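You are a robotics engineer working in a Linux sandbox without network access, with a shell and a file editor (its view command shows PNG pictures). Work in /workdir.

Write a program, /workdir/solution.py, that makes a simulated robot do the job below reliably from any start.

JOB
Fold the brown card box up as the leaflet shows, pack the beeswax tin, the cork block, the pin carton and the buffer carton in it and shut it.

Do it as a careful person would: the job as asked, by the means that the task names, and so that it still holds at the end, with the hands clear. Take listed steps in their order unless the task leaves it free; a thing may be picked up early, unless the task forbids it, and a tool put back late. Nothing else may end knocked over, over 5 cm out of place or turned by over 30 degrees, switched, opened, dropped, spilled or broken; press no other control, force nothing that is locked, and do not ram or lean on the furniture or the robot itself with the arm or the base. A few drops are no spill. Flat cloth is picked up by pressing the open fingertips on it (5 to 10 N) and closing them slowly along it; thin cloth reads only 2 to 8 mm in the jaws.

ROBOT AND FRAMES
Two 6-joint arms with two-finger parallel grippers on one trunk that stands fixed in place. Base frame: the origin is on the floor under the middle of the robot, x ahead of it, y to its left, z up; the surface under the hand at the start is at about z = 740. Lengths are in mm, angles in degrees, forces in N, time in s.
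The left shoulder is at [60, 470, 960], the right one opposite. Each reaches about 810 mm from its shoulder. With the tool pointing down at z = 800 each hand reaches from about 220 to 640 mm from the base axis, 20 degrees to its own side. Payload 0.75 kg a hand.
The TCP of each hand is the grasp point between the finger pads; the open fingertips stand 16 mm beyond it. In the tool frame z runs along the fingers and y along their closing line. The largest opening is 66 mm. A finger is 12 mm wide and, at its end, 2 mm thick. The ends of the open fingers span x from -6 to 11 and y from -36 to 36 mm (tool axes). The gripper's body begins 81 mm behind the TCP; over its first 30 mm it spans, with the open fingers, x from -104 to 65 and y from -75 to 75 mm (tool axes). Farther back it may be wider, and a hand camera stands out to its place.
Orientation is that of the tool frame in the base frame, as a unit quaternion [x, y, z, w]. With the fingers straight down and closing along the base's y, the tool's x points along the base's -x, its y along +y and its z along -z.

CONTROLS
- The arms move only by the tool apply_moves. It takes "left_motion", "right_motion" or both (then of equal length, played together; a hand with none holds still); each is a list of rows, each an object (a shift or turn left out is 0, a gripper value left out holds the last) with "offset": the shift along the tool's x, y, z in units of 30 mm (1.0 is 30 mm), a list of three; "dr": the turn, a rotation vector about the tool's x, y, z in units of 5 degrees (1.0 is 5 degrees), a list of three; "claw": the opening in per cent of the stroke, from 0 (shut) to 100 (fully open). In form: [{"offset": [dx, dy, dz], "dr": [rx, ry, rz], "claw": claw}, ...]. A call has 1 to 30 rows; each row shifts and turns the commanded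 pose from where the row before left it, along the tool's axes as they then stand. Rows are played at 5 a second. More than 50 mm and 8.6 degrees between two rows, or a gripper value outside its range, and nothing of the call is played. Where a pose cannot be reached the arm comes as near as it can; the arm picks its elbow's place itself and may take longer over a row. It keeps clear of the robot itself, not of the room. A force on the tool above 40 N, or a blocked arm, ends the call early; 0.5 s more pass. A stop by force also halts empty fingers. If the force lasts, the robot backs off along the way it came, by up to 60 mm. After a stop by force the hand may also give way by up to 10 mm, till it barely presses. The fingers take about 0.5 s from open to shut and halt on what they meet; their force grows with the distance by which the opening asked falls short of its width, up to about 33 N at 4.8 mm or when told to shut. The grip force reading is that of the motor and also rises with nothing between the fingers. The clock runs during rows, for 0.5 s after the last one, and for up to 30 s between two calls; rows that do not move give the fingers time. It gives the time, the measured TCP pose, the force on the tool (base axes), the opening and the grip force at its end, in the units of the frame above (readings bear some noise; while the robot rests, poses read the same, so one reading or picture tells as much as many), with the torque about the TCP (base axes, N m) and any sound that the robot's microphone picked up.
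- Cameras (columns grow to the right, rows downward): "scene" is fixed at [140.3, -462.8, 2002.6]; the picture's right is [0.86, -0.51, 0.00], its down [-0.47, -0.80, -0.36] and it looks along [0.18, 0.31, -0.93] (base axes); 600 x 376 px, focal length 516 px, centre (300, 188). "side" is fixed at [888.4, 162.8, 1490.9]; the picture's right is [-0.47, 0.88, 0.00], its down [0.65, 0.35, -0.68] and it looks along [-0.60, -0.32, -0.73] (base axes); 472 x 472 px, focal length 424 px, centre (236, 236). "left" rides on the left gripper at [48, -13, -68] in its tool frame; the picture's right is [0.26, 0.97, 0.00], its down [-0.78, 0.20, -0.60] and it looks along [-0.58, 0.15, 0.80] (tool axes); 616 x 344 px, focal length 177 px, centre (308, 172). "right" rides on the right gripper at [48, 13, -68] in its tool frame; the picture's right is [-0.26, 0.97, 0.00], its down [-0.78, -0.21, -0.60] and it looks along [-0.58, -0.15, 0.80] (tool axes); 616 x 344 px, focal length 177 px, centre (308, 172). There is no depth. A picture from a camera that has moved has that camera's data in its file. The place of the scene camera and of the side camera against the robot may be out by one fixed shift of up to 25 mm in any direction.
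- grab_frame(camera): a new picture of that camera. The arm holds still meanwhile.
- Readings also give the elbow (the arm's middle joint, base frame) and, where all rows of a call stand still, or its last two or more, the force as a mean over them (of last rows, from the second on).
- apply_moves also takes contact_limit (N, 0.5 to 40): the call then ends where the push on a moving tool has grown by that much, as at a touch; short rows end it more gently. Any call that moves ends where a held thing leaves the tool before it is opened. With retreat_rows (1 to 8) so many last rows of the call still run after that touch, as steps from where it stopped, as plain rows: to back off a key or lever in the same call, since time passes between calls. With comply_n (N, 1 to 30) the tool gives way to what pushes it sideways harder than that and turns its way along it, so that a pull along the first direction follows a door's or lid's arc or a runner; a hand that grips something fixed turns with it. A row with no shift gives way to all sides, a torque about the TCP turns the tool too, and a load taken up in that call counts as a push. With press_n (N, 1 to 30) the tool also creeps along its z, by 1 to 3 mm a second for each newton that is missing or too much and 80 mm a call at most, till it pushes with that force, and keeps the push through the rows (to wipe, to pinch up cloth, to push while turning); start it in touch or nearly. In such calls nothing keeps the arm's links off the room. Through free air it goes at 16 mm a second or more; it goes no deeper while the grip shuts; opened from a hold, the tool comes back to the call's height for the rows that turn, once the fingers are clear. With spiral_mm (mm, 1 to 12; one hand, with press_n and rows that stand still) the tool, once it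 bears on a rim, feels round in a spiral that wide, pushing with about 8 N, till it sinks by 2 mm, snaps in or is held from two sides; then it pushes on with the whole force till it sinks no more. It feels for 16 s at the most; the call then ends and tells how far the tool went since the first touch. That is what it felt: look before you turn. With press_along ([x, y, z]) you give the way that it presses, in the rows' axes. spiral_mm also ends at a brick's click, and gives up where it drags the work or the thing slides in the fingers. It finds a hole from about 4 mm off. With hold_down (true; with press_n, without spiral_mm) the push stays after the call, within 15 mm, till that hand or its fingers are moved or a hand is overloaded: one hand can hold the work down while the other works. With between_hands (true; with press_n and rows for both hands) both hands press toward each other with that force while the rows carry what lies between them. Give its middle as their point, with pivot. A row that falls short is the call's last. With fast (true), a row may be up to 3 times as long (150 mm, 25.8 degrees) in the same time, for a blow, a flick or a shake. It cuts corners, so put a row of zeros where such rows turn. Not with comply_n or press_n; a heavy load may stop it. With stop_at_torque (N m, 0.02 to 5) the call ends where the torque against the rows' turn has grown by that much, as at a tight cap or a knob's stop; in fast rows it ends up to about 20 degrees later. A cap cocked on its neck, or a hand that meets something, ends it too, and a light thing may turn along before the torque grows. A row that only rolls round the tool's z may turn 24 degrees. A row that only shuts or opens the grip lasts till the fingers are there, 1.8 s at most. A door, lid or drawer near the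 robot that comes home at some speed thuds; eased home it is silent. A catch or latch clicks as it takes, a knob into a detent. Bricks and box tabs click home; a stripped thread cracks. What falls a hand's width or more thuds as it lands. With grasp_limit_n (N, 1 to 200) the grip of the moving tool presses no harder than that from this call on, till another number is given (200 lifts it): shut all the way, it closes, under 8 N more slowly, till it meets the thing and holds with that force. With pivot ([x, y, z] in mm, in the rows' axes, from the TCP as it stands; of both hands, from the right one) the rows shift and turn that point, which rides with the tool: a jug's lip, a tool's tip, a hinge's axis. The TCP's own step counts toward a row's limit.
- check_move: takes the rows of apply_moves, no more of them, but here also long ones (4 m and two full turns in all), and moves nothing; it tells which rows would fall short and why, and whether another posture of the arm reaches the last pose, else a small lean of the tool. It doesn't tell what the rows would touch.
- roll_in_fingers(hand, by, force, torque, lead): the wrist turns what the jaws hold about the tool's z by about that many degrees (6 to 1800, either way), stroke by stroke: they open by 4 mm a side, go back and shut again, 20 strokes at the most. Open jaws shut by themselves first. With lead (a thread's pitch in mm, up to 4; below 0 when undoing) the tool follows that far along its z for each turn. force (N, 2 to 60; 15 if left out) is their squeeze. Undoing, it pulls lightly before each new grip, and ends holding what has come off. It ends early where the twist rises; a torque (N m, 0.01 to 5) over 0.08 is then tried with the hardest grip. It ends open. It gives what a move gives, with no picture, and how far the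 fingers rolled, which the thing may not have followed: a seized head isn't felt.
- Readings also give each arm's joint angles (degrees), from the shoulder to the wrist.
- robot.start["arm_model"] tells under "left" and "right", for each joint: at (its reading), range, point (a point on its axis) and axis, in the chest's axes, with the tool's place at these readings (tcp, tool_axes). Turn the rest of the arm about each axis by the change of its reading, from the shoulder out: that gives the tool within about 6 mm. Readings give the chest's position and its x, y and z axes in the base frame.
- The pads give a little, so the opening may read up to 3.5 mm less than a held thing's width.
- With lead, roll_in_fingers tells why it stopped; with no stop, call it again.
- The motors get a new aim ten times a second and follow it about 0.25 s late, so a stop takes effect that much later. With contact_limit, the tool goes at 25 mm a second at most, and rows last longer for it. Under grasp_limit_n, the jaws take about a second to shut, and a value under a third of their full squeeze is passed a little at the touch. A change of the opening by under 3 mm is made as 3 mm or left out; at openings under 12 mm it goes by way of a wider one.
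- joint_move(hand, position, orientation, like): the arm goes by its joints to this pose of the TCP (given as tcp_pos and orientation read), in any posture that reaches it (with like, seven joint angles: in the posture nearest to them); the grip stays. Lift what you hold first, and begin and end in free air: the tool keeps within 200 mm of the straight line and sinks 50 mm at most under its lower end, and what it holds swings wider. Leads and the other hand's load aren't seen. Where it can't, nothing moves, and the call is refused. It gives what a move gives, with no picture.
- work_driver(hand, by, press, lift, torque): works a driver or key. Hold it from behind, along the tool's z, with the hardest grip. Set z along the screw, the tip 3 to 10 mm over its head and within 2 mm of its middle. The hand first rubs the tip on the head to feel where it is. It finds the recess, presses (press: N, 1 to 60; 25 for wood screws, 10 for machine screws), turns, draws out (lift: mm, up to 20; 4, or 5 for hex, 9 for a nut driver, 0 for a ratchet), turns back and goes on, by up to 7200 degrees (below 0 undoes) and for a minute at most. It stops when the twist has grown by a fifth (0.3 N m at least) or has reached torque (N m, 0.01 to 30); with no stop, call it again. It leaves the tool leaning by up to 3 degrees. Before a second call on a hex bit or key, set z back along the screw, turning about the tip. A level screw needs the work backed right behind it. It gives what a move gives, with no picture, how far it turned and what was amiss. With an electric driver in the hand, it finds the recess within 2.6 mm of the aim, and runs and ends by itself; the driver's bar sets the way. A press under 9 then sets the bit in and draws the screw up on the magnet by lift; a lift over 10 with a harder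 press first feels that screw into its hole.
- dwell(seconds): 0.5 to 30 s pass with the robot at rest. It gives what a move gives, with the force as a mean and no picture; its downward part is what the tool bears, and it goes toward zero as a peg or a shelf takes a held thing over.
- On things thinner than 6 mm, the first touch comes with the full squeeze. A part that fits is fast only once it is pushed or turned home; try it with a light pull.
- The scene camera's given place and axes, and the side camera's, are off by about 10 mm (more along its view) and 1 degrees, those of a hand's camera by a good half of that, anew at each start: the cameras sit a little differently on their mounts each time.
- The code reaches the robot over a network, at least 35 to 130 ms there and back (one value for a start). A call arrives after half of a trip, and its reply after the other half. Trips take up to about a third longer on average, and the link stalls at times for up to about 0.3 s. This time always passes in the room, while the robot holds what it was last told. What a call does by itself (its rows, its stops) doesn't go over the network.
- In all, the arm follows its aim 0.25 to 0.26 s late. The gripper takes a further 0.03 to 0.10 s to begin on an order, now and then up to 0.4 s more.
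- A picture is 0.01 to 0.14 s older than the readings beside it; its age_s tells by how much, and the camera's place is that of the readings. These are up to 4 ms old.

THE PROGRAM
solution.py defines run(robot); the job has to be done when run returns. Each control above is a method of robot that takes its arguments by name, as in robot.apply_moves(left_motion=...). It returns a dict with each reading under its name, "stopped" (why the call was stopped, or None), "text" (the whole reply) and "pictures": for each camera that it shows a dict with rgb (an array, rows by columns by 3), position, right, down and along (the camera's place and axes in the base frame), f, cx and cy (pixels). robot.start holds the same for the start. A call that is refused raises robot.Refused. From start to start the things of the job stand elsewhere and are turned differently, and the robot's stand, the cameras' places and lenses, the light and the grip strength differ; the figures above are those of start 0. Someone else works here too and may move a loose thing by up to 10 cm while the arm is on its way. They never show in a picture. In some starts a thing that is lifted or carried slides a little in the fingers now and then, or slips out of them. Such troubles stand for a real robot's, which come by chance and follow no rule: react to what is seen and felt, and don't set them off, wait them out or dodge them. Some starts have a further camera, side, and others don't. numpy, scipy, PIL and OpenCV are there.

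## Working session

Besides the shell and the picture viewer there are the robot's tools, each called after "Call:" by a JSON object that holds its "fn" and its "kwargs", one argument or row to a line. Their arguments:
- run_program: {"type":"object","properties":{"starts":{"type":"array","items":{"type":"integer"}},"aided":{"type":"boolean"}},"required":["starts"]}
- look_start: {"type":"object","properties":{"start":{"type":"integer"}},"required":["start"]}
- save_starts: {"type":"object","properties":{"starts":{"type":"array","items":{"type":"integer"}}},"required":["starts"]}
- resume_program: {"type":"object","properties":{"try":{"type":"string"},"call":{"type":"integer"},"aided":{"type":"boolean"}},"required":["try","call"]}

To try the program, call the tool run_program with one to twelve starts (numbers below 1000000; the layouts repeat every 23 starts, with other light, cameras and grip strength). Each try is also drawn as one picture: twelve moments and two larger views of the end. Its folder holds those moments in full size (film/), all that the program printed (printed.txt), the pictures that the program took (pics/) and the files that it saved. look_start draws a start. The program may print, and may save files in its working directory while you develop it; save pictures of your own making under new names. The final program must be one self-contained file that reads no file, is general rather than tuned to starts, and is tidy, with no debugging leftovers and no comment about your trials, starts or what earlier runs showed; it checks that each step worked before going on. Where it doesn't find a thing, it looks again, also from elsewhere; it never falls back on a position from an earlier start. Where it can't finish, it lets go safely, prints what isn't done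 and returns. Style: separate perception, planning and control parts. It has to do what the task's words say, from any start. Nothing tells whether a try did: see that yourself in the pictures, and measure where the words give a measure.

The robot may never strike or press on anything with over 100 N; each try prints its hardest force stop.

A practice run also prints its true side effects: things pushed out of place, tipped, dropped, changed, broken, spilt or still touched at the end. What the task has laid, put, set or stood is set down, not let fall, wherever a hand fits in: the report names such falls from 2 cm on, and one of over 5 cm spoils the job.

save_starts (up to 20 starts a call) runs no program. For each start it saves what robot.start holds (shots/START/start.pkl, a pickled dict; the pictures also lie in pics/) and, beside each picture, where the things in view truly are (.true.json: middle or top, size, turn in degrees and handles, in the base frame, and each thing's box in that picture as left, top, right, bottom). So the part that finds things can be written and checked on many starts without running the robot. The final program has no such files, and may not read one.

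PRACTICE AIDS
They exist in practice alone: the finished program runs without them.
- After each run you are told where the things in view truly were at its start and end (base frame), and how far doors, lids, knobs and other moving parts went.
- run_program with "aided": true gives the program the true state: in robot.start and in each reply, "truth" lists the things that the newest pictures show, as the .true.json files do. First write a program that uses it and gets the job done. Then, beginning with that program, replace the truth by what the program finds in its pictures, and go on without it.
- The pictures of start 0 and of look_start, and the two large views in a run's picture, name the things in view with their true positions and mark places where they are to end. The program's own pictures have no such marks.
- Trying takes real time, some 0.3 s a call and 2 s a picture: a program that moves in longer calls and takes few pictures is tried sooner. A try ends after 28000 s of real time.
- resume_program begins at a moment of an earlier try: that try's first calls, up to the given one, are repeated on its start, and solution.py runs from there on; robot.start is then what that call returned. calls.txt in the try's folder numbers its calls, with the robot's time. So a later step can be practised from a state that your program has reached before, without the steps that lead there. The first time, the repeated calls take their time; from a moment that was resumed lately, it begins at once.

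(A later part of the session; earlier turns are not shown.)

Call:
{"fn": "run_program", "kwargs": {
  "starts": [115052,807812,109255,460006,115001,115024,115075,115074],
  "aided": true
}}

```text
start 115052: the program ran to its end; ended at 58 s after 36 calls; force stops 0; side effects: none; picture: runs/109_start115052/film.png
truly, at the start (base frame, mm): brown card box middle [269.0, -83.0, 741.0], turned -101.0 degrees; beeswax tin middle [417.0, 142.0, 758.0], turned -144.0 degrees; brown card box inside top [271.0, -83.0, 743.0], turned -101.0 degrees; cork block middle [368.0, 209.0, 758.0], turned -136.0 degrees; pin carton middle [347.0, -349.0, 758.0], turned -49.0 degrees; buffer carton middle [290.0, -409.0, 758.0], turned -38.0 degrees; brown card box left back ear middle [374.0, 27.0, 741.0], turned to 0.0 degrees (shut 90.0, open 0.0); spare goods board middle [314.0, -383.0, 744.0], turned -44.0 degrees; brown card box left side middle [293.0, 43.0, 741.0], turned to 0.0 degrees (shut 90.0, open 0.0); brown card box left lid wing middle [452.0, 2.0, 741.0], turned to 0.0 degrees (shut 90.0, open 0.0); brown card box back wall middle [351.0, -99.0, 741.0], turned to -0.0 degrees (shut 90.0, open 0.0); brown card box left front ear middle [209.0, 58.0, 741.0], turned to -0.0 degrees (shut 90.0, open 0.0); brown card box lid middle [428.0, -113.0, 741.0], turned to -0.0 degrees (shut 90.0, open 0.0); finish goods board middle [389.0, 181.0, 744.0], turned -144.0 degrees; brown card box right lid wing middle [408.0, -229.0, 741.0], turned to 0.0 degrees (shut 90.0, open 0.0); brown card box front wall middle [187.0, -68.0, 741.0], turned to -0.0 degrees (shut 90.0, open 0.0)
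truly, at the end (base frame, mm): brown card box middle [330.0, -75.0, 741.0], turned -94.0 degrees; beeswax tin middle [417.0, 142.0, 758.0], turned -144.0 degrees; brown card box inside top [332.0, -75.0, 743.0], turned -94.0 degrees; cork block middle [368.0, 209.0, 758.0], turned -136.0 degrees; pin carton middle [347.0, -349.0, 758.0], turned -49.0 degrees; buffer carton middle [290.0, -409.0, 758.0], turned -38.0 degrees; brown card box left side middle [339.0, 53.0, 742.0], turned to 0.1 degrees (shut 90.0, open 0.0); brown card box right side middle [322.0, -203.0, 742.0], turned to 0.2 degrees (shut 90.0, open 0.0); brown card box right back ear middle [404.0, -208.0, 742.0], turned to 0.1 degrees (shut 90.0, open 0.0); brown card box left back ear middle [421.0, 47.0, 742.0], turned to 0.1 degrees (shut 90.0, open 0.0); brown card box back wall middle [414.0, -80.0, 742.0], turned to 0.0 degrees (shut 90.0, open 0.0); brown card box left front ear middle [254.0, 59.0, 742.0], turned to -0.0 degrees (shut 90.0, open 0.0); finish goods board middle [389.0, 181.0, 744.0], turned -144.0 degrees; brown card box right lid wing middle [486.0, -203.0, 742.0], turned to 0.0 degrees (shut 90.0, open 0.0); brown card box right front ear middle [237.0, -197.0, 742.0], turned to -0.0 degrees (shut 90.0, open 0.0); brown card box left lid wing middle [502.0, 32.0, 742.0], turned to 0.0 degrees (shut 90.0, open 0.0)
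truly, parts that move: brown card box left back ear turns from 90 (shut) to 0 (open) degrees: 0 at the start, 0 to 0.1 on the way, 0.1 at the end; brown card box left side turns from 90 (shut) to 0 (open) degrees: 0 at the start, 0 to 0.1 on the way, 0.1 at the end; brown card box left lid wing turns from 90 (shut) to 0 (open) degrees: 0 at the start, 0 to 0 on the way, 0 at the end; brown card box back wall turns from 90 (shut) to 0 (open) degrees: -0 at the start, -0 to 0.2 on the way, 0 at the end; brown card box left front ear turns from 90 (shut) to 0 (open) degrees: -0 at the start, -0 to -0 on the way, -0 at the end; brown card box lid turns from 90 (shut) to 0 (open) degrees: -0 at the start, -0.2 to -0 on the way, -0 at the end; brown card box right lid wing turns from 90 (shut) to 0 (open) degrees: 0 at the start, 0 to 0 on the way, 0 at the end; brown card box front wall turns from 90 (shut) to 0 (open) degrees: -0 at the start, -0 to 0.2 on the way, 0.2 at the end

start 807812: the program ran to its end; ended at 55 s after 35 calls; force stops 0; side effects: none; picture: runs/109_start807812/film.png
truly, at the start (base frame, mm): brown card box middle [269.0, -83.0, 741.0], turned -101.0 degrees; beeswax tin middle [417.0, 142.0, 758.0], turned -144.0 degrees; brown card box inside top [271.0, -84.0, 743.0], turned -101.0 degrees; cork block middle [368.0, 209.0, 758.0], turned -136.0 degrees; pin carton middle [347.0, -349.0, 758.0], turned -49.0 degrees; buffer carton middle [290.0, -409.0, 758.0], turned -38.0 degrees; brown card box left back ear middle [374.0, 27.0, 741.0], turned to 0.0 degrees (shut 90.0, open 0.0); brown card box right lid wing middle [408.0, -229.0, 741.0], turned to 0.0 degrees (shut 90.0, open 0.0); brown card box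 left side middle [293.0, 43.0, 741.0], turned to 0.0 degrees (shut 90.0, open 0.0); spare goods board middle [314.0, -384.0, 744.0], turned -44.0 degrees; brown card box left lid wing middle [452.0, 2.0, 741.0], turned to 0.0 degrees (shut 90.0, open 0.0); brown card box right back ear middle [327.0, -224.0, 741.0], turned to 0.0 degrees (shut 90.0, open 0.0); brown card box back wall middle [351.0, -99.0, 741.0], turned to -0.0 degrees (shut 90.0, open 0.0); brown card box lid middle [428.0, -113.0, 741.0], turned to -0.0 degrees (shut 90.0, open 0.0); brown card box left front ear middle [209.0, 58.0, 741.0], turned to -0.0 degrees (shut 90.0, open 0.0); finish goods board middle [389.0, 181.0, 744.0], turned -144.0 degrees
truly, at the end (base frame, mm): brown card box middle [329.0, -76.0, 741.0], turned -94.0 degrees; beeswax tin middle [417.0, 142.0, 758.0], turned -144.0 degrees; brown card box inside top [331.0, -76.0, 743.0], turned -94.0 degrees; cork block middle [368.0, 209.0, 758.0], turned -136.0 degrees; pin carton middle [347.0, -349.0, 758.0], turned -49.0 degrees; buffer carton middle [290.0, -409.0, 758.0], turned -38.0 degrees; brown card box left side middle [338.0, 52.0, 742.0], turned to 0.1 degrees (shut 90.0, open 0.0); brown card box right back ear middle [403.0, -209.0, 742.0], turned to 0.1 degrees (shut 90.0, open 0.0); brown card box right side middle [321.0, -204.0, 742.0], turned to 0.1 degrees (shut 90.0, open 0.0); brown card box left back ear middle [420.0, 46.0, 742.0], turned to 0.1 degrees (shut 90.0, open 0.0); brown card box back wall middle [412.0, -82.0, 742.0], turned to 0.0 degrees (shut 90.0, open 0.0); brown card box left front ear middle [253.0, 57.0, 742.0], turned to -0.0 degrees (shut 90.0, open 0.0); finish goods board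 middle [389.0, 181.0, 744.0], turned -144.0 degrees; brown card box right lid wing middle [485.0, -205.0, 742.0], turned to 0.0 degrees (shut 90.0, open 0.0); brown card box right front ear middle [236.0, -198.0, 742.0], turned to -0.0 degrees (shut 90.0, open 0.0); brown card box left lid wing middle [501.0, 30.0, 742.0], turned to -0.0 degrees (shut 90.0, open 0.0)
truly, parts that move: brown card box left back ear turns from 90 (shut) to 0 (open) degrees: 0 at the start, 0 to 0.1 on the way, 0.1 at the end; brown card box right lid wing turns from 90 (shut) to 0 (open) degrees: 0 at the start, 0 to 0 on the way, 0 at the end; brown card box left side turns from 90 (shut) to 0 (open) degrees: 0 at the start, 0 to 0.1 on the way, 0.1 at the end; brown card box left lid wing turns from 90 (shut) to 0 (open) degrees: 0 at the start, 0 to 0 on the way, -0 at the end; brown card box right back ear turns from 90 (shut) to 0 (open) degrees: 0 at the start, 0 to 0.1 on the way, 0.1 at the end; brown card box back wall turns from 90 (shut) to 0 (open) degrees: -0 at the start, -0 to 0.1 on the way, 0 at the end; brown card box lid turns from 90 (shut) to 0 (open) degrees: -0 at the start, -0.1 to -0 on the way, -0.1 at the end; brown card box left front ear turns from 90 (shut) to 0 (open) degrees: -0 at the start, -0 to -0 on the way, -0 at the end

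start 109255: the program ran to its end; ended at 53 s after 35 calls; force stops 0; side effects: none; picture: runs/109_start109255/film.png
truly, at the start (base frame, mm): brown card box middle [261.0, -46.0, 741.0], turned -99.0 degrees; beeswax tin middle [409.0, 264.0, 758.0], turned -3.0 degrees; brown card box inside top [263.0, -46.0, 743.0], turned -99.0 degrees; cork block middle [404.0, 181.0, 758.0], turned 5.0 degrees; pin carton middle [439.0, -376.0, 758.0], turned -120.0 degrees; buffer carton middle [364.0, -340.0, 758.0], turned -109.0 degrees; brown card box left back ear middle [363.0, 67.0, 741.0], turned to 0.0 degrees (shut 90.0, open 0.0); brown card box left side middle [281.0, 80.0, 741.0], turned to 0.0 degrees (shut 90.0, open 0.0); brown card box left lid wing middle [441.0, 44.0, 741.0], turned to 0.0 degrees (shut 90.0, open 0.0); brown card box back wall middle [343.0, -59.0, 741.0], turned to -0.0 degrees (shut 90.0, open 0.0); brown card box left front ear middle [197.0, 94.0, 741.0], turned to -0.0 degrees (shut 90.0, open 0.0); finish goods board middle [407.0, 216.0, 744.0], turned -3.0 degrees; brown card box lid middle [420.0, -72.0, 741.0], turned to -0.0 degrees (shut 90.0, open 0.0); brown card box right back ear middle [322.0, -185.0, 741.0], turned to 0.0 degrees (shut 90.0, open 0.0); brown card box front wall middle [179.0, -33.0, 741.0], turned to -0.0 degrees (shut 90.0, open 0.0); brown card box right lid wing middle [404.0, -188.0, 741.0], turned to 0.0 degrees (shut 90.0, open 0.0)
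truly, at the end (base frame, mm): brown card box middle [327.0, -46.0, 741.0], turned -90.0 degrees; beeswax tin middle [409.0, 264.0, 758.0], turned -3.0 degrees; brown card box inside top [328.0, -46.0, 743.0], turned -90.0 degrees; cork block middle [404.0, 181.0, 758.0], turned 5.0 degrees; pin carton middle [439.0, -376.0, 758.0], turned -120.0 degrees; buffer carton middle [364.0, -340.0, 758.0], turned -109.0 degrees; brown card box left side middle [326.0, 82.0, 742.0], turned to 0.1 degrees (shut 90.0, open 0.0); brown card box right side middle [328.0, -174.0, 742.0], turned to 0.1 degrees (shut 90.0, open 0.0); brown card box left back ear middle [408.0, 82.0, 742.0], turned to 0.1 degrees (shut 90.0, open 0.0); brown card box right back ear middle [410.0, -174.0, 742.0], turned to 0.1 degrees (shut 90.0, open 0.0); brown card box right front ear middle [242.0, -175.0, 742.0], turned to -0.0 degrees (shut 90.0, open 0.0); brown card box left front ear middle [241.0, 81.0, 742.0], turned to -0.0 degrees (shut 90.0, open 0.0); brown card box back wall middle [410.0, -46.0, 742.0], turned to 0.0 degrees (shut 90.0, open 0.0); brown card box left lid wing middle [490.0, 73.0, 742.0], turned to 0.0 degrees (shut 90.0, open 0.0); brown card box right lid wing middle [491.0, -163.0, 742.0], turned to 0.0 degrees (shut 90.0, open 0.0); finish goods board middle [407.0, 216.0, 744.0], turned -3.0 degrees
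truly, parts that move: brown card box left back ear turns from 90 (shut) to 0 (open) degrees: 0 at the start, 0 to 0.1 on the way, 0.1 at the end; brown card box left side turns from 90 (shut) to 0 (open) degrees: 0 at the start, 0 to 0.1 on the way, 0.1 at the end; brown card box left lid wing turns from 90 (shut) to 0 (open) degrees: 0 at the start, 0 to 0 on the way, 0 at the end; brown card box back wall turns from 90 (shut) to 0 (open) degrees: -0 at the start, -0 to 0.1 on the way, 0 at the end; brown card box left front ear turns from 90 (shut) to 0 (open) degrees: -0 at the start, -0 to -0 on the way, -0 at the end; brown card box lid turns from 90 (shut) to 0 (open) degrees: -0 at the start, -0.1 to -0 on the way, -0.1 at the end; brown card box right back ear turns from 90 (shut) to 0 (open) degrees: 0 at the start, 0 to 0.1 on the way, 0.1 at the end; brown card box front wall turns from 90 (shut) to 0 (open) degrees: -0 at the start, -0 to 0.1 on the way, 0.1 at the end

start 460006: the program ran to its end; ended at 52 s after 35 calls; force stops 0; side effects: none; picture: runs/109_start460006/film.png
truly, at the start (base frame, mm): brown card box middle [269.0, -83.0, 741.0], turned -101.0 degrees; beeswax tin middle [417.0, 142.0, 758.0], turned -144.0 degrees; brown card box inside top [271.0, -84.0, 743.0], turned -101.0 degrees; cork block middle [368.0, 209.0, 758.0], turned -136.0 degrees; pin carton middle [347.0, -349.0, 758.0], turned -49.0 degrees; buffer carton middle [290.0, -409.0, 758.0], turned -38.0 degrees; brown card box left back ear middle [374.0, 27.0, 741.0], turned to 0.0 degrees (shut 90.0, open 0.0); brown card box left side middle [293.0, 43.0, 741.0], turned to 0.0 degrees (shut 90.0, open 0.0); brown card box right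 lid wing middle [408.0, -229.0, 741.0], turned to 0.0 degrees (shut 90.0, open 0.0); brown card box left lid wing middle [452.0, 2.0, 741.0], turned to 0.0 degrees (shut 90.0, open 0.0); finish goods board middle [389.0, 181.0, 744.0], turned -144.0 degrees; brown card box left front ear middle [209.0, 58.0, 741.0], turned to -0.0 degrees (shut 90.0, open 0.0); brown card box back wall middle [351.0, -99.0, 741.0], turned to -0.0 degrees (shut 90.0, open 0.0); brown card box right back ear middle [327.0, -224.0, 741.0], turned to 0.0 degrees (shut 90.0, open 0.0); spare goods board middle [314.0, -384.0, 744.0], turned -44.0 degrees; brown card box lid middle [428.0, -113.0, 741.0], turned to -0.0 degrees (shut 90.0, open 0.0)
truly, at the end (base frame, mm): brown card box middle [335.0, -75.0, 741.0], turned -95.0 degrees; beeswax tin middle [417.0, 142.0, 758.0], turned -144.0 degrees; brown card box inside top [336.0, -75.0, 743.0], turned -95.0 degrees; cork block middle [368.0, 209.0, 758.0], turned -136.0 degrees; pin carton middle [347.0, -349.0, 758.0], turned -49.0 degrees; buffer carton middle [290.0, -409.0, 758.0], turned -38.0 degrees; brown card box left side middle [346.0, 53.0, 742.0], turned to 0.1 degrees (shut 90.0, open 0.0); brown card box right side middle [323.0, -203.0, 742.0], turned to 0.2 degrees (shut 90.0, open 0.0); brown card box right back ear middle [405.0, -210.0, 742.0], turned to 0.1 degrees (shut 90.0, open 0.0); brown card box left back ear middle [429.0, 45.0, 742.0], turned to 0.1 degrees (shut 90.0, open 0.0); brown card box back wall middle [418.0, -82.0, 742.0], turned to 0.1 degrees (shut 90.0, open 0.0); brown card box left front ear middle [261.0, 60.0, 742.0], turned to -0.0 degrees (shut 90.0, open 0.0); finish goods board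 middle [389.0, 181.0, 744.0], turned -144.0 degrees; brown card box right lid wing middle [487.0, -207.0, 742.0], turned to 0.0 degrees (shut 90.0, open 0.0); brown card box right front ear middle [238.0, -195.0, 742.0], turned to -0.0 degrees (shut 90.0, open 0.0); brown card box left lid wing middle [509.0, 27.0, 742.0], turned to 0.0 degrees (shut 90.0, open 0.0)
truly, parts that move: brown card box left back ear turns from 90 (shut) to 0 (open) degrees: 0 at the start, 0 to 0.1 on the way, 0.1 at the end; brown card box left side turns from 90 (shut) to 0 (open) degrees: 0 at the start, 0 to 0.1 on the way, 0.1 at the end; brown card box right lid wing turns from 90 (shut) to 0 (open) degrees: 0 at the start, 0 to 0 on the way, 0 at the end; brown card box left lid wing turns from 90 (shut) to 0 (open) degrees: 0 at the start, 0 to 0 on the way, 0 at the end; brown card box left front ear turns from 90 (shut) to 0 (open) degrees: -0 at the start, -0 to -0 on the way, -0 at the end; brown card box back wall turns from 90 (shut) to 0 (open) degrees: -0 at the start, -0 to 0.2 on the way, 0.1 at the end; brown card box right back ear turns from 90 (shut) to 0 (open) degrees: 0 at the start, 0 to 0.1 on the way, 0.1 at the end; brown card box lid turns from 90 (shut) to 0 (open) degrees: -0 at the start, -0.1 to -0 on the way, -0.1 at the end

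start 115001: the program ran to its end; ended at 55 s after 35 calls; force stops 0; side effects: none; picture: runs/109_start115001/film.png
truly, at the start (base frame, mm): brown card box middle [257.0, -84.0, 741.0], turned -115.0 degrees; beeswax tin middle [462.0, 240.0, 758.0], turned -47.0 degrees; brown card box inside top [259.0, -85.0, 743.0], turned -115.0 degrees; cork block middle [402.0, 183.0, 758.0], turned -39.0 degrees; pin carton middle [452.0, -425.0, 758.0], turned -134.0 degrees; buffer carton middle [388.0, -373.0, 758.0], turned -123.0 degrees; brown card box right lid wing middle [357.0, -260.0, 741.0], turned to 0.0 degrees (shut 90.0, open 0.0); brown card box left side middle [311.0, 32.0, 741.0], turned to 0.0 degrees (shut 90.0, open 0.0); brown card box right back ear middle [279.0, -235.0, 741.0], turned to 0.0 degrees (shut 90.0, open 0.0); brown card box left back ear middle [386.0, -2.0, 741.0], turned to 0.0 degrees (shut 90.0, open 0.0); spare goods board middle [415.0, -395.0, 744.0], turned -129.0 degrees; brown card box left front ear middle [233.0, 68.0, 741.0], turned to -0.0 degrees (shut 90.0, open 0.0); brown card box lid middle [404.0, -152.0, 741.0], turned to -0.0 degrees (shut 90.0, open 0.0); brown card box lid flap middle [471.0, -182.0, 741.0], turned to 0.0 degrees (shut 90.0, open 0.0); brown card box left lid wing middle [455.0, -46.0, 741.0], turned to 0.0 degrees (shut 90.0, open 0.0); brown card box back wall middle [333.0, -119.0, 741.0], turned to -0.0 degrees (shut 90.0, open 0.0)
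truly, at the end (base frame, mm): brown card box middle [336.0, -59.0, 742.0], turned -92.0 degrees; beeswax tin middle [462.0, 240.0, 758.0], turned -47.0 degrees; brown card box inside top [338.0, -59.0, 743.0], turned -92.0 degrees; cork block middle [402.0, 183.0, 758.0], turned -39.0 degrees; pin carton middle [452.0, -425.0, 758.0], turned -134.0 degrees; buffer carton middle [388.0, -373.0, 758.0], turned -123.0 degrees; brown card box left side middle [341.0, 69.0, 742.0], turned to 0.1 degrees (shut 90.0, open 0.0); brown card box right side middle [331.0, -187.0, 742.0], turned to 0.1 degrees (shut 90.0, open 0.0); brown card box right back ear middle [413.0, -190.0, 742.0], turned to 0.2 degrees (shut 90.0, open 0.0); brown card box left back ear middle [424.0, 65.0, 742.0], turned to 0.1 degrees (shut 90.0, open 0.0); brown card box left front ear middle [256.0, 72.0, 742.0], turned to -0.0 degrees (shut 90.0, open 0.0); brown card box right front ear middle [246.0, -184.0, 742.0], turned to -0.0 degrees (shut 90.0, open 0.0); brown card box back wall middle [419.0, -63.0, 742.0], turned to 0.0 degrees (shut 90.0, open 0.0); brown card box right lid wing middle [495.0, -183.0, 742.0], turned to 0.0 degrees (shut 90.0, open 0.0); brown card box left lid wing middle [504.0, 52.0, 742.0], turned to 0.0 degrees (shut 90.0, open 0.0); brown card box front wall middle [253.0, -56.0, 742.0], turned to 0.0 degrees (shut 90.0, open 0.0)
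truly, parts that move: brown card box right lid wing turns from 90 (shut) to 0 (open) degrees: 0 at the start, 0 to 0 on the way, 0 at the end; brown card box left side turns from 90 (shut) to 0 (open) degrees: 0 at the start, 0 to 0.1 on the way, 0.1 at the end; brown card box right back ear turns from 90 (shut) to 0 (open) degrees: 0 at the start, 0 to 0.2 on the way, 0.2 at the end; brown card box left back ear turns from 90 (shut) to 0 (open) degrees: 0 at the start, 0 to 0.1 on the way, 0.1 at the end; brown card box left front ear turns from 90 (shut) to 0 (open) degrees: -0 at the start, -0 to -0 on the way, -0 at the end; brown card box lid turns from 90 (shut) to 0 (open) degrees: -0 at the start, -0.1 to -0 on the way, -0 at the end; brown card box lid flap turns from 90 (shut) to 0 (open) degrees: 0 at the start, 0 to 0 on the way, 0 at the end; brown card box left lid wing turns from 90 (shut) to 0 (open) degrees: 0 at the start, 0 to 0 on the way, 0 at the end

start 115024: the program ran to its end; ended at 53 s after 35 calls; force stops 0; side effects: none; picture: runs/109_start115024/film.png
truly, at the start (base frame, mm): brown card box middle [257.0, -84.0, 741.0], turned -115.0 degrees; beeswax tin middle [462.0, 240.0, 758.0], turned -47.0 degrees; brown card box inside top [259.0, -85.0, 743.0], turned -115.0 degrees; cork block middle [402.0, 183.0, 758.0], turned -39.0 degrees; pin carton middle [452.0, -425.0, 758.0], turned -134.0 degrees; buffer carton middle [388.0, -373.0, 758.0], turned -123.0 degrees; brown card box left side middle [311.0, 32.0, 741.0], turned to 0.0 degrees (shut 90.0, open 0.0); brown card box left back ear middle [386.0, -2.0, 741.0], turned to 0.0 degrees (shut 90.0, open 0.0); brown card box left front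 ear middle [233.0, 68.0, 741.0], turned to -0.0 degrees (shut 90.0, open 0.0); brown card box left lid wing middle [455.0, -46.0, 741.0], turned to 0.0 degrees (shut 90.0, open 0.0); brown card box back wall middle [333.0, -119.0, 741.0], turned to -0.0 degrees (shut 90.0, open 0.0); finish goods board middle [427.0, 207.0, 744.0], turned -47.0 degrees; brown card box front wall middle [182.0, -49.0, 741.0], turned to -0.0 degrees (shut 90.0, open 0.0); brown card box lid middle [404.0, -152.0, 741.0], turned to -0.0 degrees (shut 90.0, open 0.0); brown card box wall top middle [159.0, -39.0, 741.0], turned to -0.0 degrees (shut 90.0, open 0.0); brown card box inner wall middle [137.0, -29.0, 741.0], turned to -0.0 degrees (shut 90.0, open 0.0)
truly, at the end (base frame, mm): brown card box middle [335.0, -69.0, 741.0], turned -92.0 degrees; beeswax tin middle [462.0, 240.0, 758.0], turned -47.0 degrees; brown card box inside top [336.0, -69.0, 743.0], turned -92.0 degrees; cork block middle [402.0, 183.0, 758.0], turned -39.0 degrees; pin carton middle [452.0, -425.0, 758.0], turned -134.0 degrees; buffer carton middle [388.0, -373.0, 758.0], turned -123.0 degrees; brown card box left side middle [339.0, 59.0, 742.0], turned to 0.1 degrees (shut 90.0, open 0.0); brown card box right side middle [330.0, -197.0, 742.0], turned to 0.1 degrees (shut 90.0, open 0.0); brown card box right back ear middle [412.0, -200.0, 742.0], turned to 0.1 degrees (shut 90.0, open 0.0); brown card box left back ear middle [422.0, 56.0, 742.0], turned to 0.1 degrees (shut 90.0, open 0.0); brown card box left front ear middle [254.0, 62.0, 742.0], turned to 0.0 degrees (shut 90.0, open 0.0); brown card box back wall middle [418.0, -72.0, 742.0], turned to 0.0 degrees (shut 90.0, open 0.0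); brown card box right front ear middle [245.0, -194.0, 742.0], turned to -0.0 degrees (shut 90.0, open 0.0); brown card box right lid wing middle [494.0, -193.0, 742.0], turned to 0.0 degrees (shut 90.0, open 0.0); brown card box left lid wing middle [503.0, 43.0, 742.0], turned to 0.0 degrees (shut 90.0, open 0.0); brown card box front wall middle [251.0, -66.0, 742.0], turned to 0.0 degrees (shut 90.0, open 0.0)
truly, parts that move: brown card box left side turns from 90 (shut) to 0 (open) degrees: 0 at the start, 0 to 0.1 on the way, 0.1 at the end; brown card box left back ear turns from 90 (shut) to 0 (open) degrees: 0 at the start, 0 to 0.1 on the way, 0.1 at the end; brown card box left front ear turns from 90 (shut) to 0 (open) degrees: -0 at the start, -0 to -0 on the way, 0 at the end; brown card box left lid wing turns from 90 (shut) to 0 (open) degrees: 0 at the start, 0 to 0 on the way, 0 at the end; brown card box back wall turns from 90 (shut) to 0 (open) degrees: -0 at the start, -0 to 0.1 on the way, 0 at the end; brown card box front wall turns from 90 (shut) to 0 (open) degrees: -0 at the start, -0 to 0.1 on the way, 0 at the end; brown card box lid turns from 90 (shut) to 0 (open) degrees: -0 at the start, -0.1 to -0 on the way, -0 at the end; brown card box wall top turns from 90 (shut) to 0 (open) degrees: -0 at the start, -0 to -0 on the way, 0 at the end

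start 115075: the program ran to its end; ended at 55 s after 35 calls; force stops 0; side effects: none; picture: runs/109_start115075/film.png
truly, at the start (base frame, mm): brown card box middle [269.0, -83.0, 741.0], turned -101.0 degrees; beeswax tin middle [417.0, 142.0, 758.0], turned -144.0 degrees; brown card box inside top [271.0, -84.0, 743.0], turned -101.0 degrees; cork block middle [368.0, 209.0, 758.0], turned -136.0 degrees; pin carton middle [347.0, -349.0, 758.0], turned -49.0 degrees; buffer carton middle [290.0, -409.0, 758.0], turned -38.0 degrees; spare goods board middle [314.0, -384.0, 744.0], turned -44.0 degrees; brown card box right back ear middle [327.0, -224.0, 741.0], turned to 0.0 degrees (shut 90.0, open 0.0); brown card box right lid wing middle [408.0, -229.0, 741.0], turned to 0.0 degrees (shut 90.0, open 0.0); brown card box right side middle [245.0, -209.0, 741.0], turned to 0.0 degrees (shut 90.0, open 0.0); brown card box left side middle [293.0, 43.0, 741.0], turned to 0.0 degrees (shut 90.0, open 0.0); brown card box left front ear middle [209.0, 58.0, 741.0], turned to -0.0 degrees (shut 90.0, open 0.0); brown card box left back ear middle [374.0, 27.0, 741.0], turned to 0.0 degrees (shut 90.0, open 0.0); brown card box lid middle [428.0, -113.0, 741.0], turned to -0.0 degrees (shut 90.0, open 0.0); brown card box back wall middle [351.0, -99.0, 741.0], turned to -0.0 degrees (shut 90.0, open 0.0); brown card box front wall middle [187.0, -68.0, 741.0], turned to -0.0 degrees (shut 90.0, open 0.0)
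truly, at the end (base frame, mm): brown card box middle [331.0, -76.0, 741.0], turned -94.0 degrees; beeswax tin middle [417.0, 142.0, 758.0], turned -144.0 degrees; brown card box inside top [333.0, -77.0, 743.0], turned -94.0 degrees; cork block middle [368.0, 209.0, 758.0], turned -136.0 degrees; pin carton middle [347.0, -349.0, 758.0], turned -49.0 degrees; buffer carton middle [290.0, -409.0, 758.0], turned -38.0 degrees; brown card box left side middle [340.0, 52.0, 742.0], turned to 0.1 degrees (shut 90.0, open 0.0); brown card box right side middle [323.0, -204.0, 742.0], turned to 0.1 degrees (shut 90.0, open 0.0); brown card box right back ear middle [406.0, -209.0, 742.0], turned to 0.1 degrees (shut 90.0, open 0.0); brown card box left back ear middle [422.0, 46.0, 742.0], turned to 0.1 degrees (shut 90.0, open 0.0); brown card box back wall middle [414.0, -82.0, 742.0], turned to 0.1 degrees (shut 90.0, open 0.0); brown card box left front ear middle [254.0, 57.0, 742.0], turned to -0.0 degrees (shut 90.0, open 0.0); finish goods board middle [389.0, 181.0, 744.0], turned -144.0 degrees; brown card box right lid wing middle [487.0, -205.0, 742.0], turned to 0.0 degrees (shut 90.0, open 0.0); brown card box right front ear middle [238.0, -199.0, 742.0], turned to -0.0 degrees (shut 90.0, open 0.0); brown card box left lid wing middle [503.0, 31.0, 742.0], turned to 0.0 degrees (shut 90.0, open 0.0)
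truly, parts that move: brown card box right back ear turns from 90 (shut) to 0 (open) degrees: 0 at the start, 0 to 0.1 on the way, 0.1 at the end; brown card box right lid wing turns from 90 (shut) to 0 (open) degrees: 0 at the start, 0 to 0 on the way, 0 at the end; brown card box right side turns from 90 (shut) to 0 (open) degrees: 0 at the start, 0 to 0.1 on the way, 0.1 at the end; brown card box left side turns from 90 (shut) to 0 (open) degrees: 0 at the start, 0 to 0.1 on the way, 0.1 at the end; brown card box left front ear turns from 90 (shut) to 0 (open) degrees: -0 at the start, -0 to -0 on the way, -0 at the end; brown card box left back ear turns from 90 (shut) to 0 (open) degrees: 0 at the start, 0 to 0.1 on the way, 0.1 at the end; brown card box lid turns from 90 (shut) to 0 (open) degrees: -0 at the start, -0.1 to -0 on the way, -0.1 at the end; brown card box back wall turns from 90 (shut) to 0 (open) degrees: -0 at the start, -0 to 0.1 on the way, 0.1 at the end

start 115074: the program ran to its end; ended at 52 s after 35 calls; force stops 0; side effects: none; picture: runs/109_start115074/film.png
truly, at the start (base frame, mm): brown card box middle [261.0, -46.0, 741.0], turned -99.0 degrees; beeswax tin middle [409.0, 264.0, 758.0], turned -3.0 degrees; brown card box inside top [263.0, -46.0, 743.0], turned -99.0 degrees; cork block middle [404.0, 181.0, 758.0], turned 5.0 degrees; pin carton middle [439.0, -376.0, 758.0], turned -120.0 degrees; buffer carton middle [364.0, -340.0, 758.0], turned -109.0 degrees; brown card box right lid wing middle [404.0, -188.0, 741.0], turned to 0.0 degrees (shut 90.0, open 0.0); brown card box right back ear middle [322.0, -185.0, 741.0], turned to 0.0 degrees (shut 90.0, open 0.0); brown card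 box left back ear middle [363.0, 67.0, 741.0], turned to 0.0 degrees (shut 90.0, open 0.0); brown card box left side middle [281.0, 80.0, 741.0], turned to 0.0 degrees (shut 90.0, open 0.0); spare goods board middle [396.0, -355.0, 744.0], turned -115.0 degrees; brown card box left lid wing middle [441.0, 44.0, 741.0], turned to 0.0 degrees (shut 90.0, open 0.0); brown card box right side middle [241.0, -173.0, 741.0], turned to 0.0 degrees (shut 90.0, open 0.0); finish goods board middle [407.0, 216.0, 744.0], turned -3.0 degrees; brown card box left front ear middle [197.0, 94.0, 741.0], turned to -0.0 degrees (shut 90.0, open 0.0); brown card box lid middle [420.0, -72.0, 741.0], turned to -0.0 degrees (shut 90.0, open 0.0)
truly, at the end (base frame, mm): brown card box middle [335.0, -41.0, 741.0], turned -91.0 degrees; beeswax tin middle [409.0, 264.0, 758.0], turned -3.0 degrees; brown card box inside top [336.0, -41.0, 743.0], turned -91.0 degrees; cork block middle [404.0, 181.0, 758.0], turned 5.0 degrees; pin carton middle [439.0, -376.0, 758.0], turned -120.0 degrees; buffer carton middle [364.0, -340.0, 758.0], turned -109.0 degrees; brown card box left side middle [337.0, 88.0, 742.0], turned to 0.1 degrees (shut 90.0, open 0.0); brown card box right side middle [332.0, -169.0, 742.0], turned to 0.1 degrees (shut 90.0, open 0.0); brown card box right back ear middle [415.0, -170.0, 742.0], turned to 0.1 degrees (shut 90.0, open 0.0); brown card box left back ear middle [420.0, 86.0, 742.0], turned to 0.1 degrees (shut 90.0, open 0.0); brown card box left front ear middle [252.0, 89.0, 742.0], turned to -0.0 degrees (shut 90.0, open 0.0); brown card box right front ear middle [247.0, -167.0, 742.0], turned to -0.0 degrees (shut 90.0, open 0.0); brown card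 box back wall middle [418.0, -42.0, 742.0], turned to 0.1 degrees (shut 90.0, open 0.0); brown card box right lid wing middle [496.0, -162.0, 742.0], turned to 0.0 degrees (shut 90.0, open 0.0); brown card box left lid wing middle [501.0, 74.0, 742.0], turned to 0.0 degrees (shut 90.0, open 0.0); finish goods board middle [407.0, 216.0, 744.0], turned -3.0 degrees
truly, parts that move: brown card box right lid wing turns from 90 (shut) to 0 (open) degrees: 0 at the start, 0 to 0 on the way, 0 at the end; brown card box right back ear turns from 90 (shut) to 0 (open) degrees: 0 at the start, 0 to 0.1 on the way, 0.1 at the end; brown card box left back ear turns from 90 (shut) to 0 (open) degrees: 0 at the start, 0 to 0.1 on the way, 0.1 at the end; brown card box left side turns from 90 (shut) to 0 (open) degrees: 0 at the start, 0 to 0.1 on the way, 0.1 at the end; brown card box left lid wing turns from 90 (shut) to 0 (open) degrees: 0 at the start, 0 to 0 on the way, 0 at the end; brown card box right side turns from 90 (shut) to 0 (open) degrees: 0 at the start, 0 to 0.1 on the way, 0.1 at the end; brown card box left front ear turns from 90 (shut) to 0 (open) degrees: -0 at the start, -0 to -0 on the way, -0 at the end; brown card box lid turns from 90 (shut) to 0 (open) degrees: -0 at the start, -0.1 to -0 on the way, -0.1 at the end
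```

```bash
cd /workdir; ls; cat R; cat B; wc -l src/*; cat chk.py
```

```text
B
G.pkl
L
LL
P
R
S
SL
__pycache__
an1.py
an2.py
an3.py
an4.py
an5.py
avg.npy
avg.py
chk.py
col.py
dev.py
dry.py
dv.py
ed.py
ex.py
ex1.py
fits.pkl
geo0.py
kin.py
mont.py
old
old_p2_see.py
pics
pv.py
rect.py
runs
scenes.pkl
shots
sol_089.py
sol_095.py
sol_099.py
solution.py
src
start0
t1.py
t10.py
t11.py
t12.py
t13.py
t14.py
t15.py
t16.py
t17.py
t18.py
t19.py
t2.py
t20.py
t21.py
t22.py
t23.py
t24.py
t25.py
t26.py
t27.py
t28.py
t29.py
t3.py
t30.py
t31.py
t32.py
t33.py
t4.py
t5.py
t6.py
t7.py
t8.py
t9.py
v
vf.py
#!/bin/bash
# R 'args of develop' : write the dev stub
printf "import sys; sys.path.insert(0,'/workdir')\nfrom dv import *\n$2\ndef run(robot): develop(robot,$1)\n" > /workdir/solution.py
#!/bin/bash
# build the self-contained solution.py
cd /workdir && python3 - <<'P'
import glob,re
parts=[open('src/head.txt').read()]
for i,f in enumerate(sorted(glob.glob('src/p[0-8]_*.py'))):
    s=re.sub(r'^from p\d_\w+ import \*\n\n','',open(f).read())
    parts.append(s.rstrip('\n')+'\n'+('\n\n' if i<8 else ''))
open('solution.py','w').write(''.join(parts))
P
python3 -c "import ast;ast.parse(open('/workdir/solution.py').read())" && wc -l /workdir/solution.py
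      0 src/__pycache__
      9 src/head.txt
     55 src/p0_base.py
    210 src/p1_model.py
    619 src/p2_see.py
    267 src/p3_control.py
    267 src/p4_plan.py
    373 src/p5_fold.py
    174 src/p6_pack.py
    107 src/p7_shut.py
    121 src/p8_job.py
   2202 total
"""montage of the packed and the shut box of each try of a run"""
import sys,glob,cv2,numpy as np,re
ims=[]
for d in sorted(glob.glob('runs/%s_*'%sys.argv[1])):
    P=sorted(glob.glob(d+'/pics/*.png')); num=lambda p:int(p.split('/')[-1][:3]); cam=lambda p:p.split('_')[-1][:-4]
    # the last lone right-hand picture is the one after the last item was set down
    lone=[i for i,p in enumerate(P) if cam(p)=='right' and i and not (cam(P[i-1])=='left' and num(P[i-1])==num(p)-1)]
    row=[]
    for p in (P[lone[-1]+2],P[-1]):
        im=cv2.imread(p)[0:250,170:450]; cv2.putText(im,d[-2:]+' '+str(num(p)),(3,240),0,0.5,(255,255,255),1); row.append(im)
    ims.append(np.vstack(row))
while len(ims)%5: ims.append(0*ims[0])
cv2.imwrite('v/a.png',np.vstack([np.hstack(ims[i:i+5]) for i in range(0,len(ims),5)]))wc: src/__pycache__: Is a directory
```

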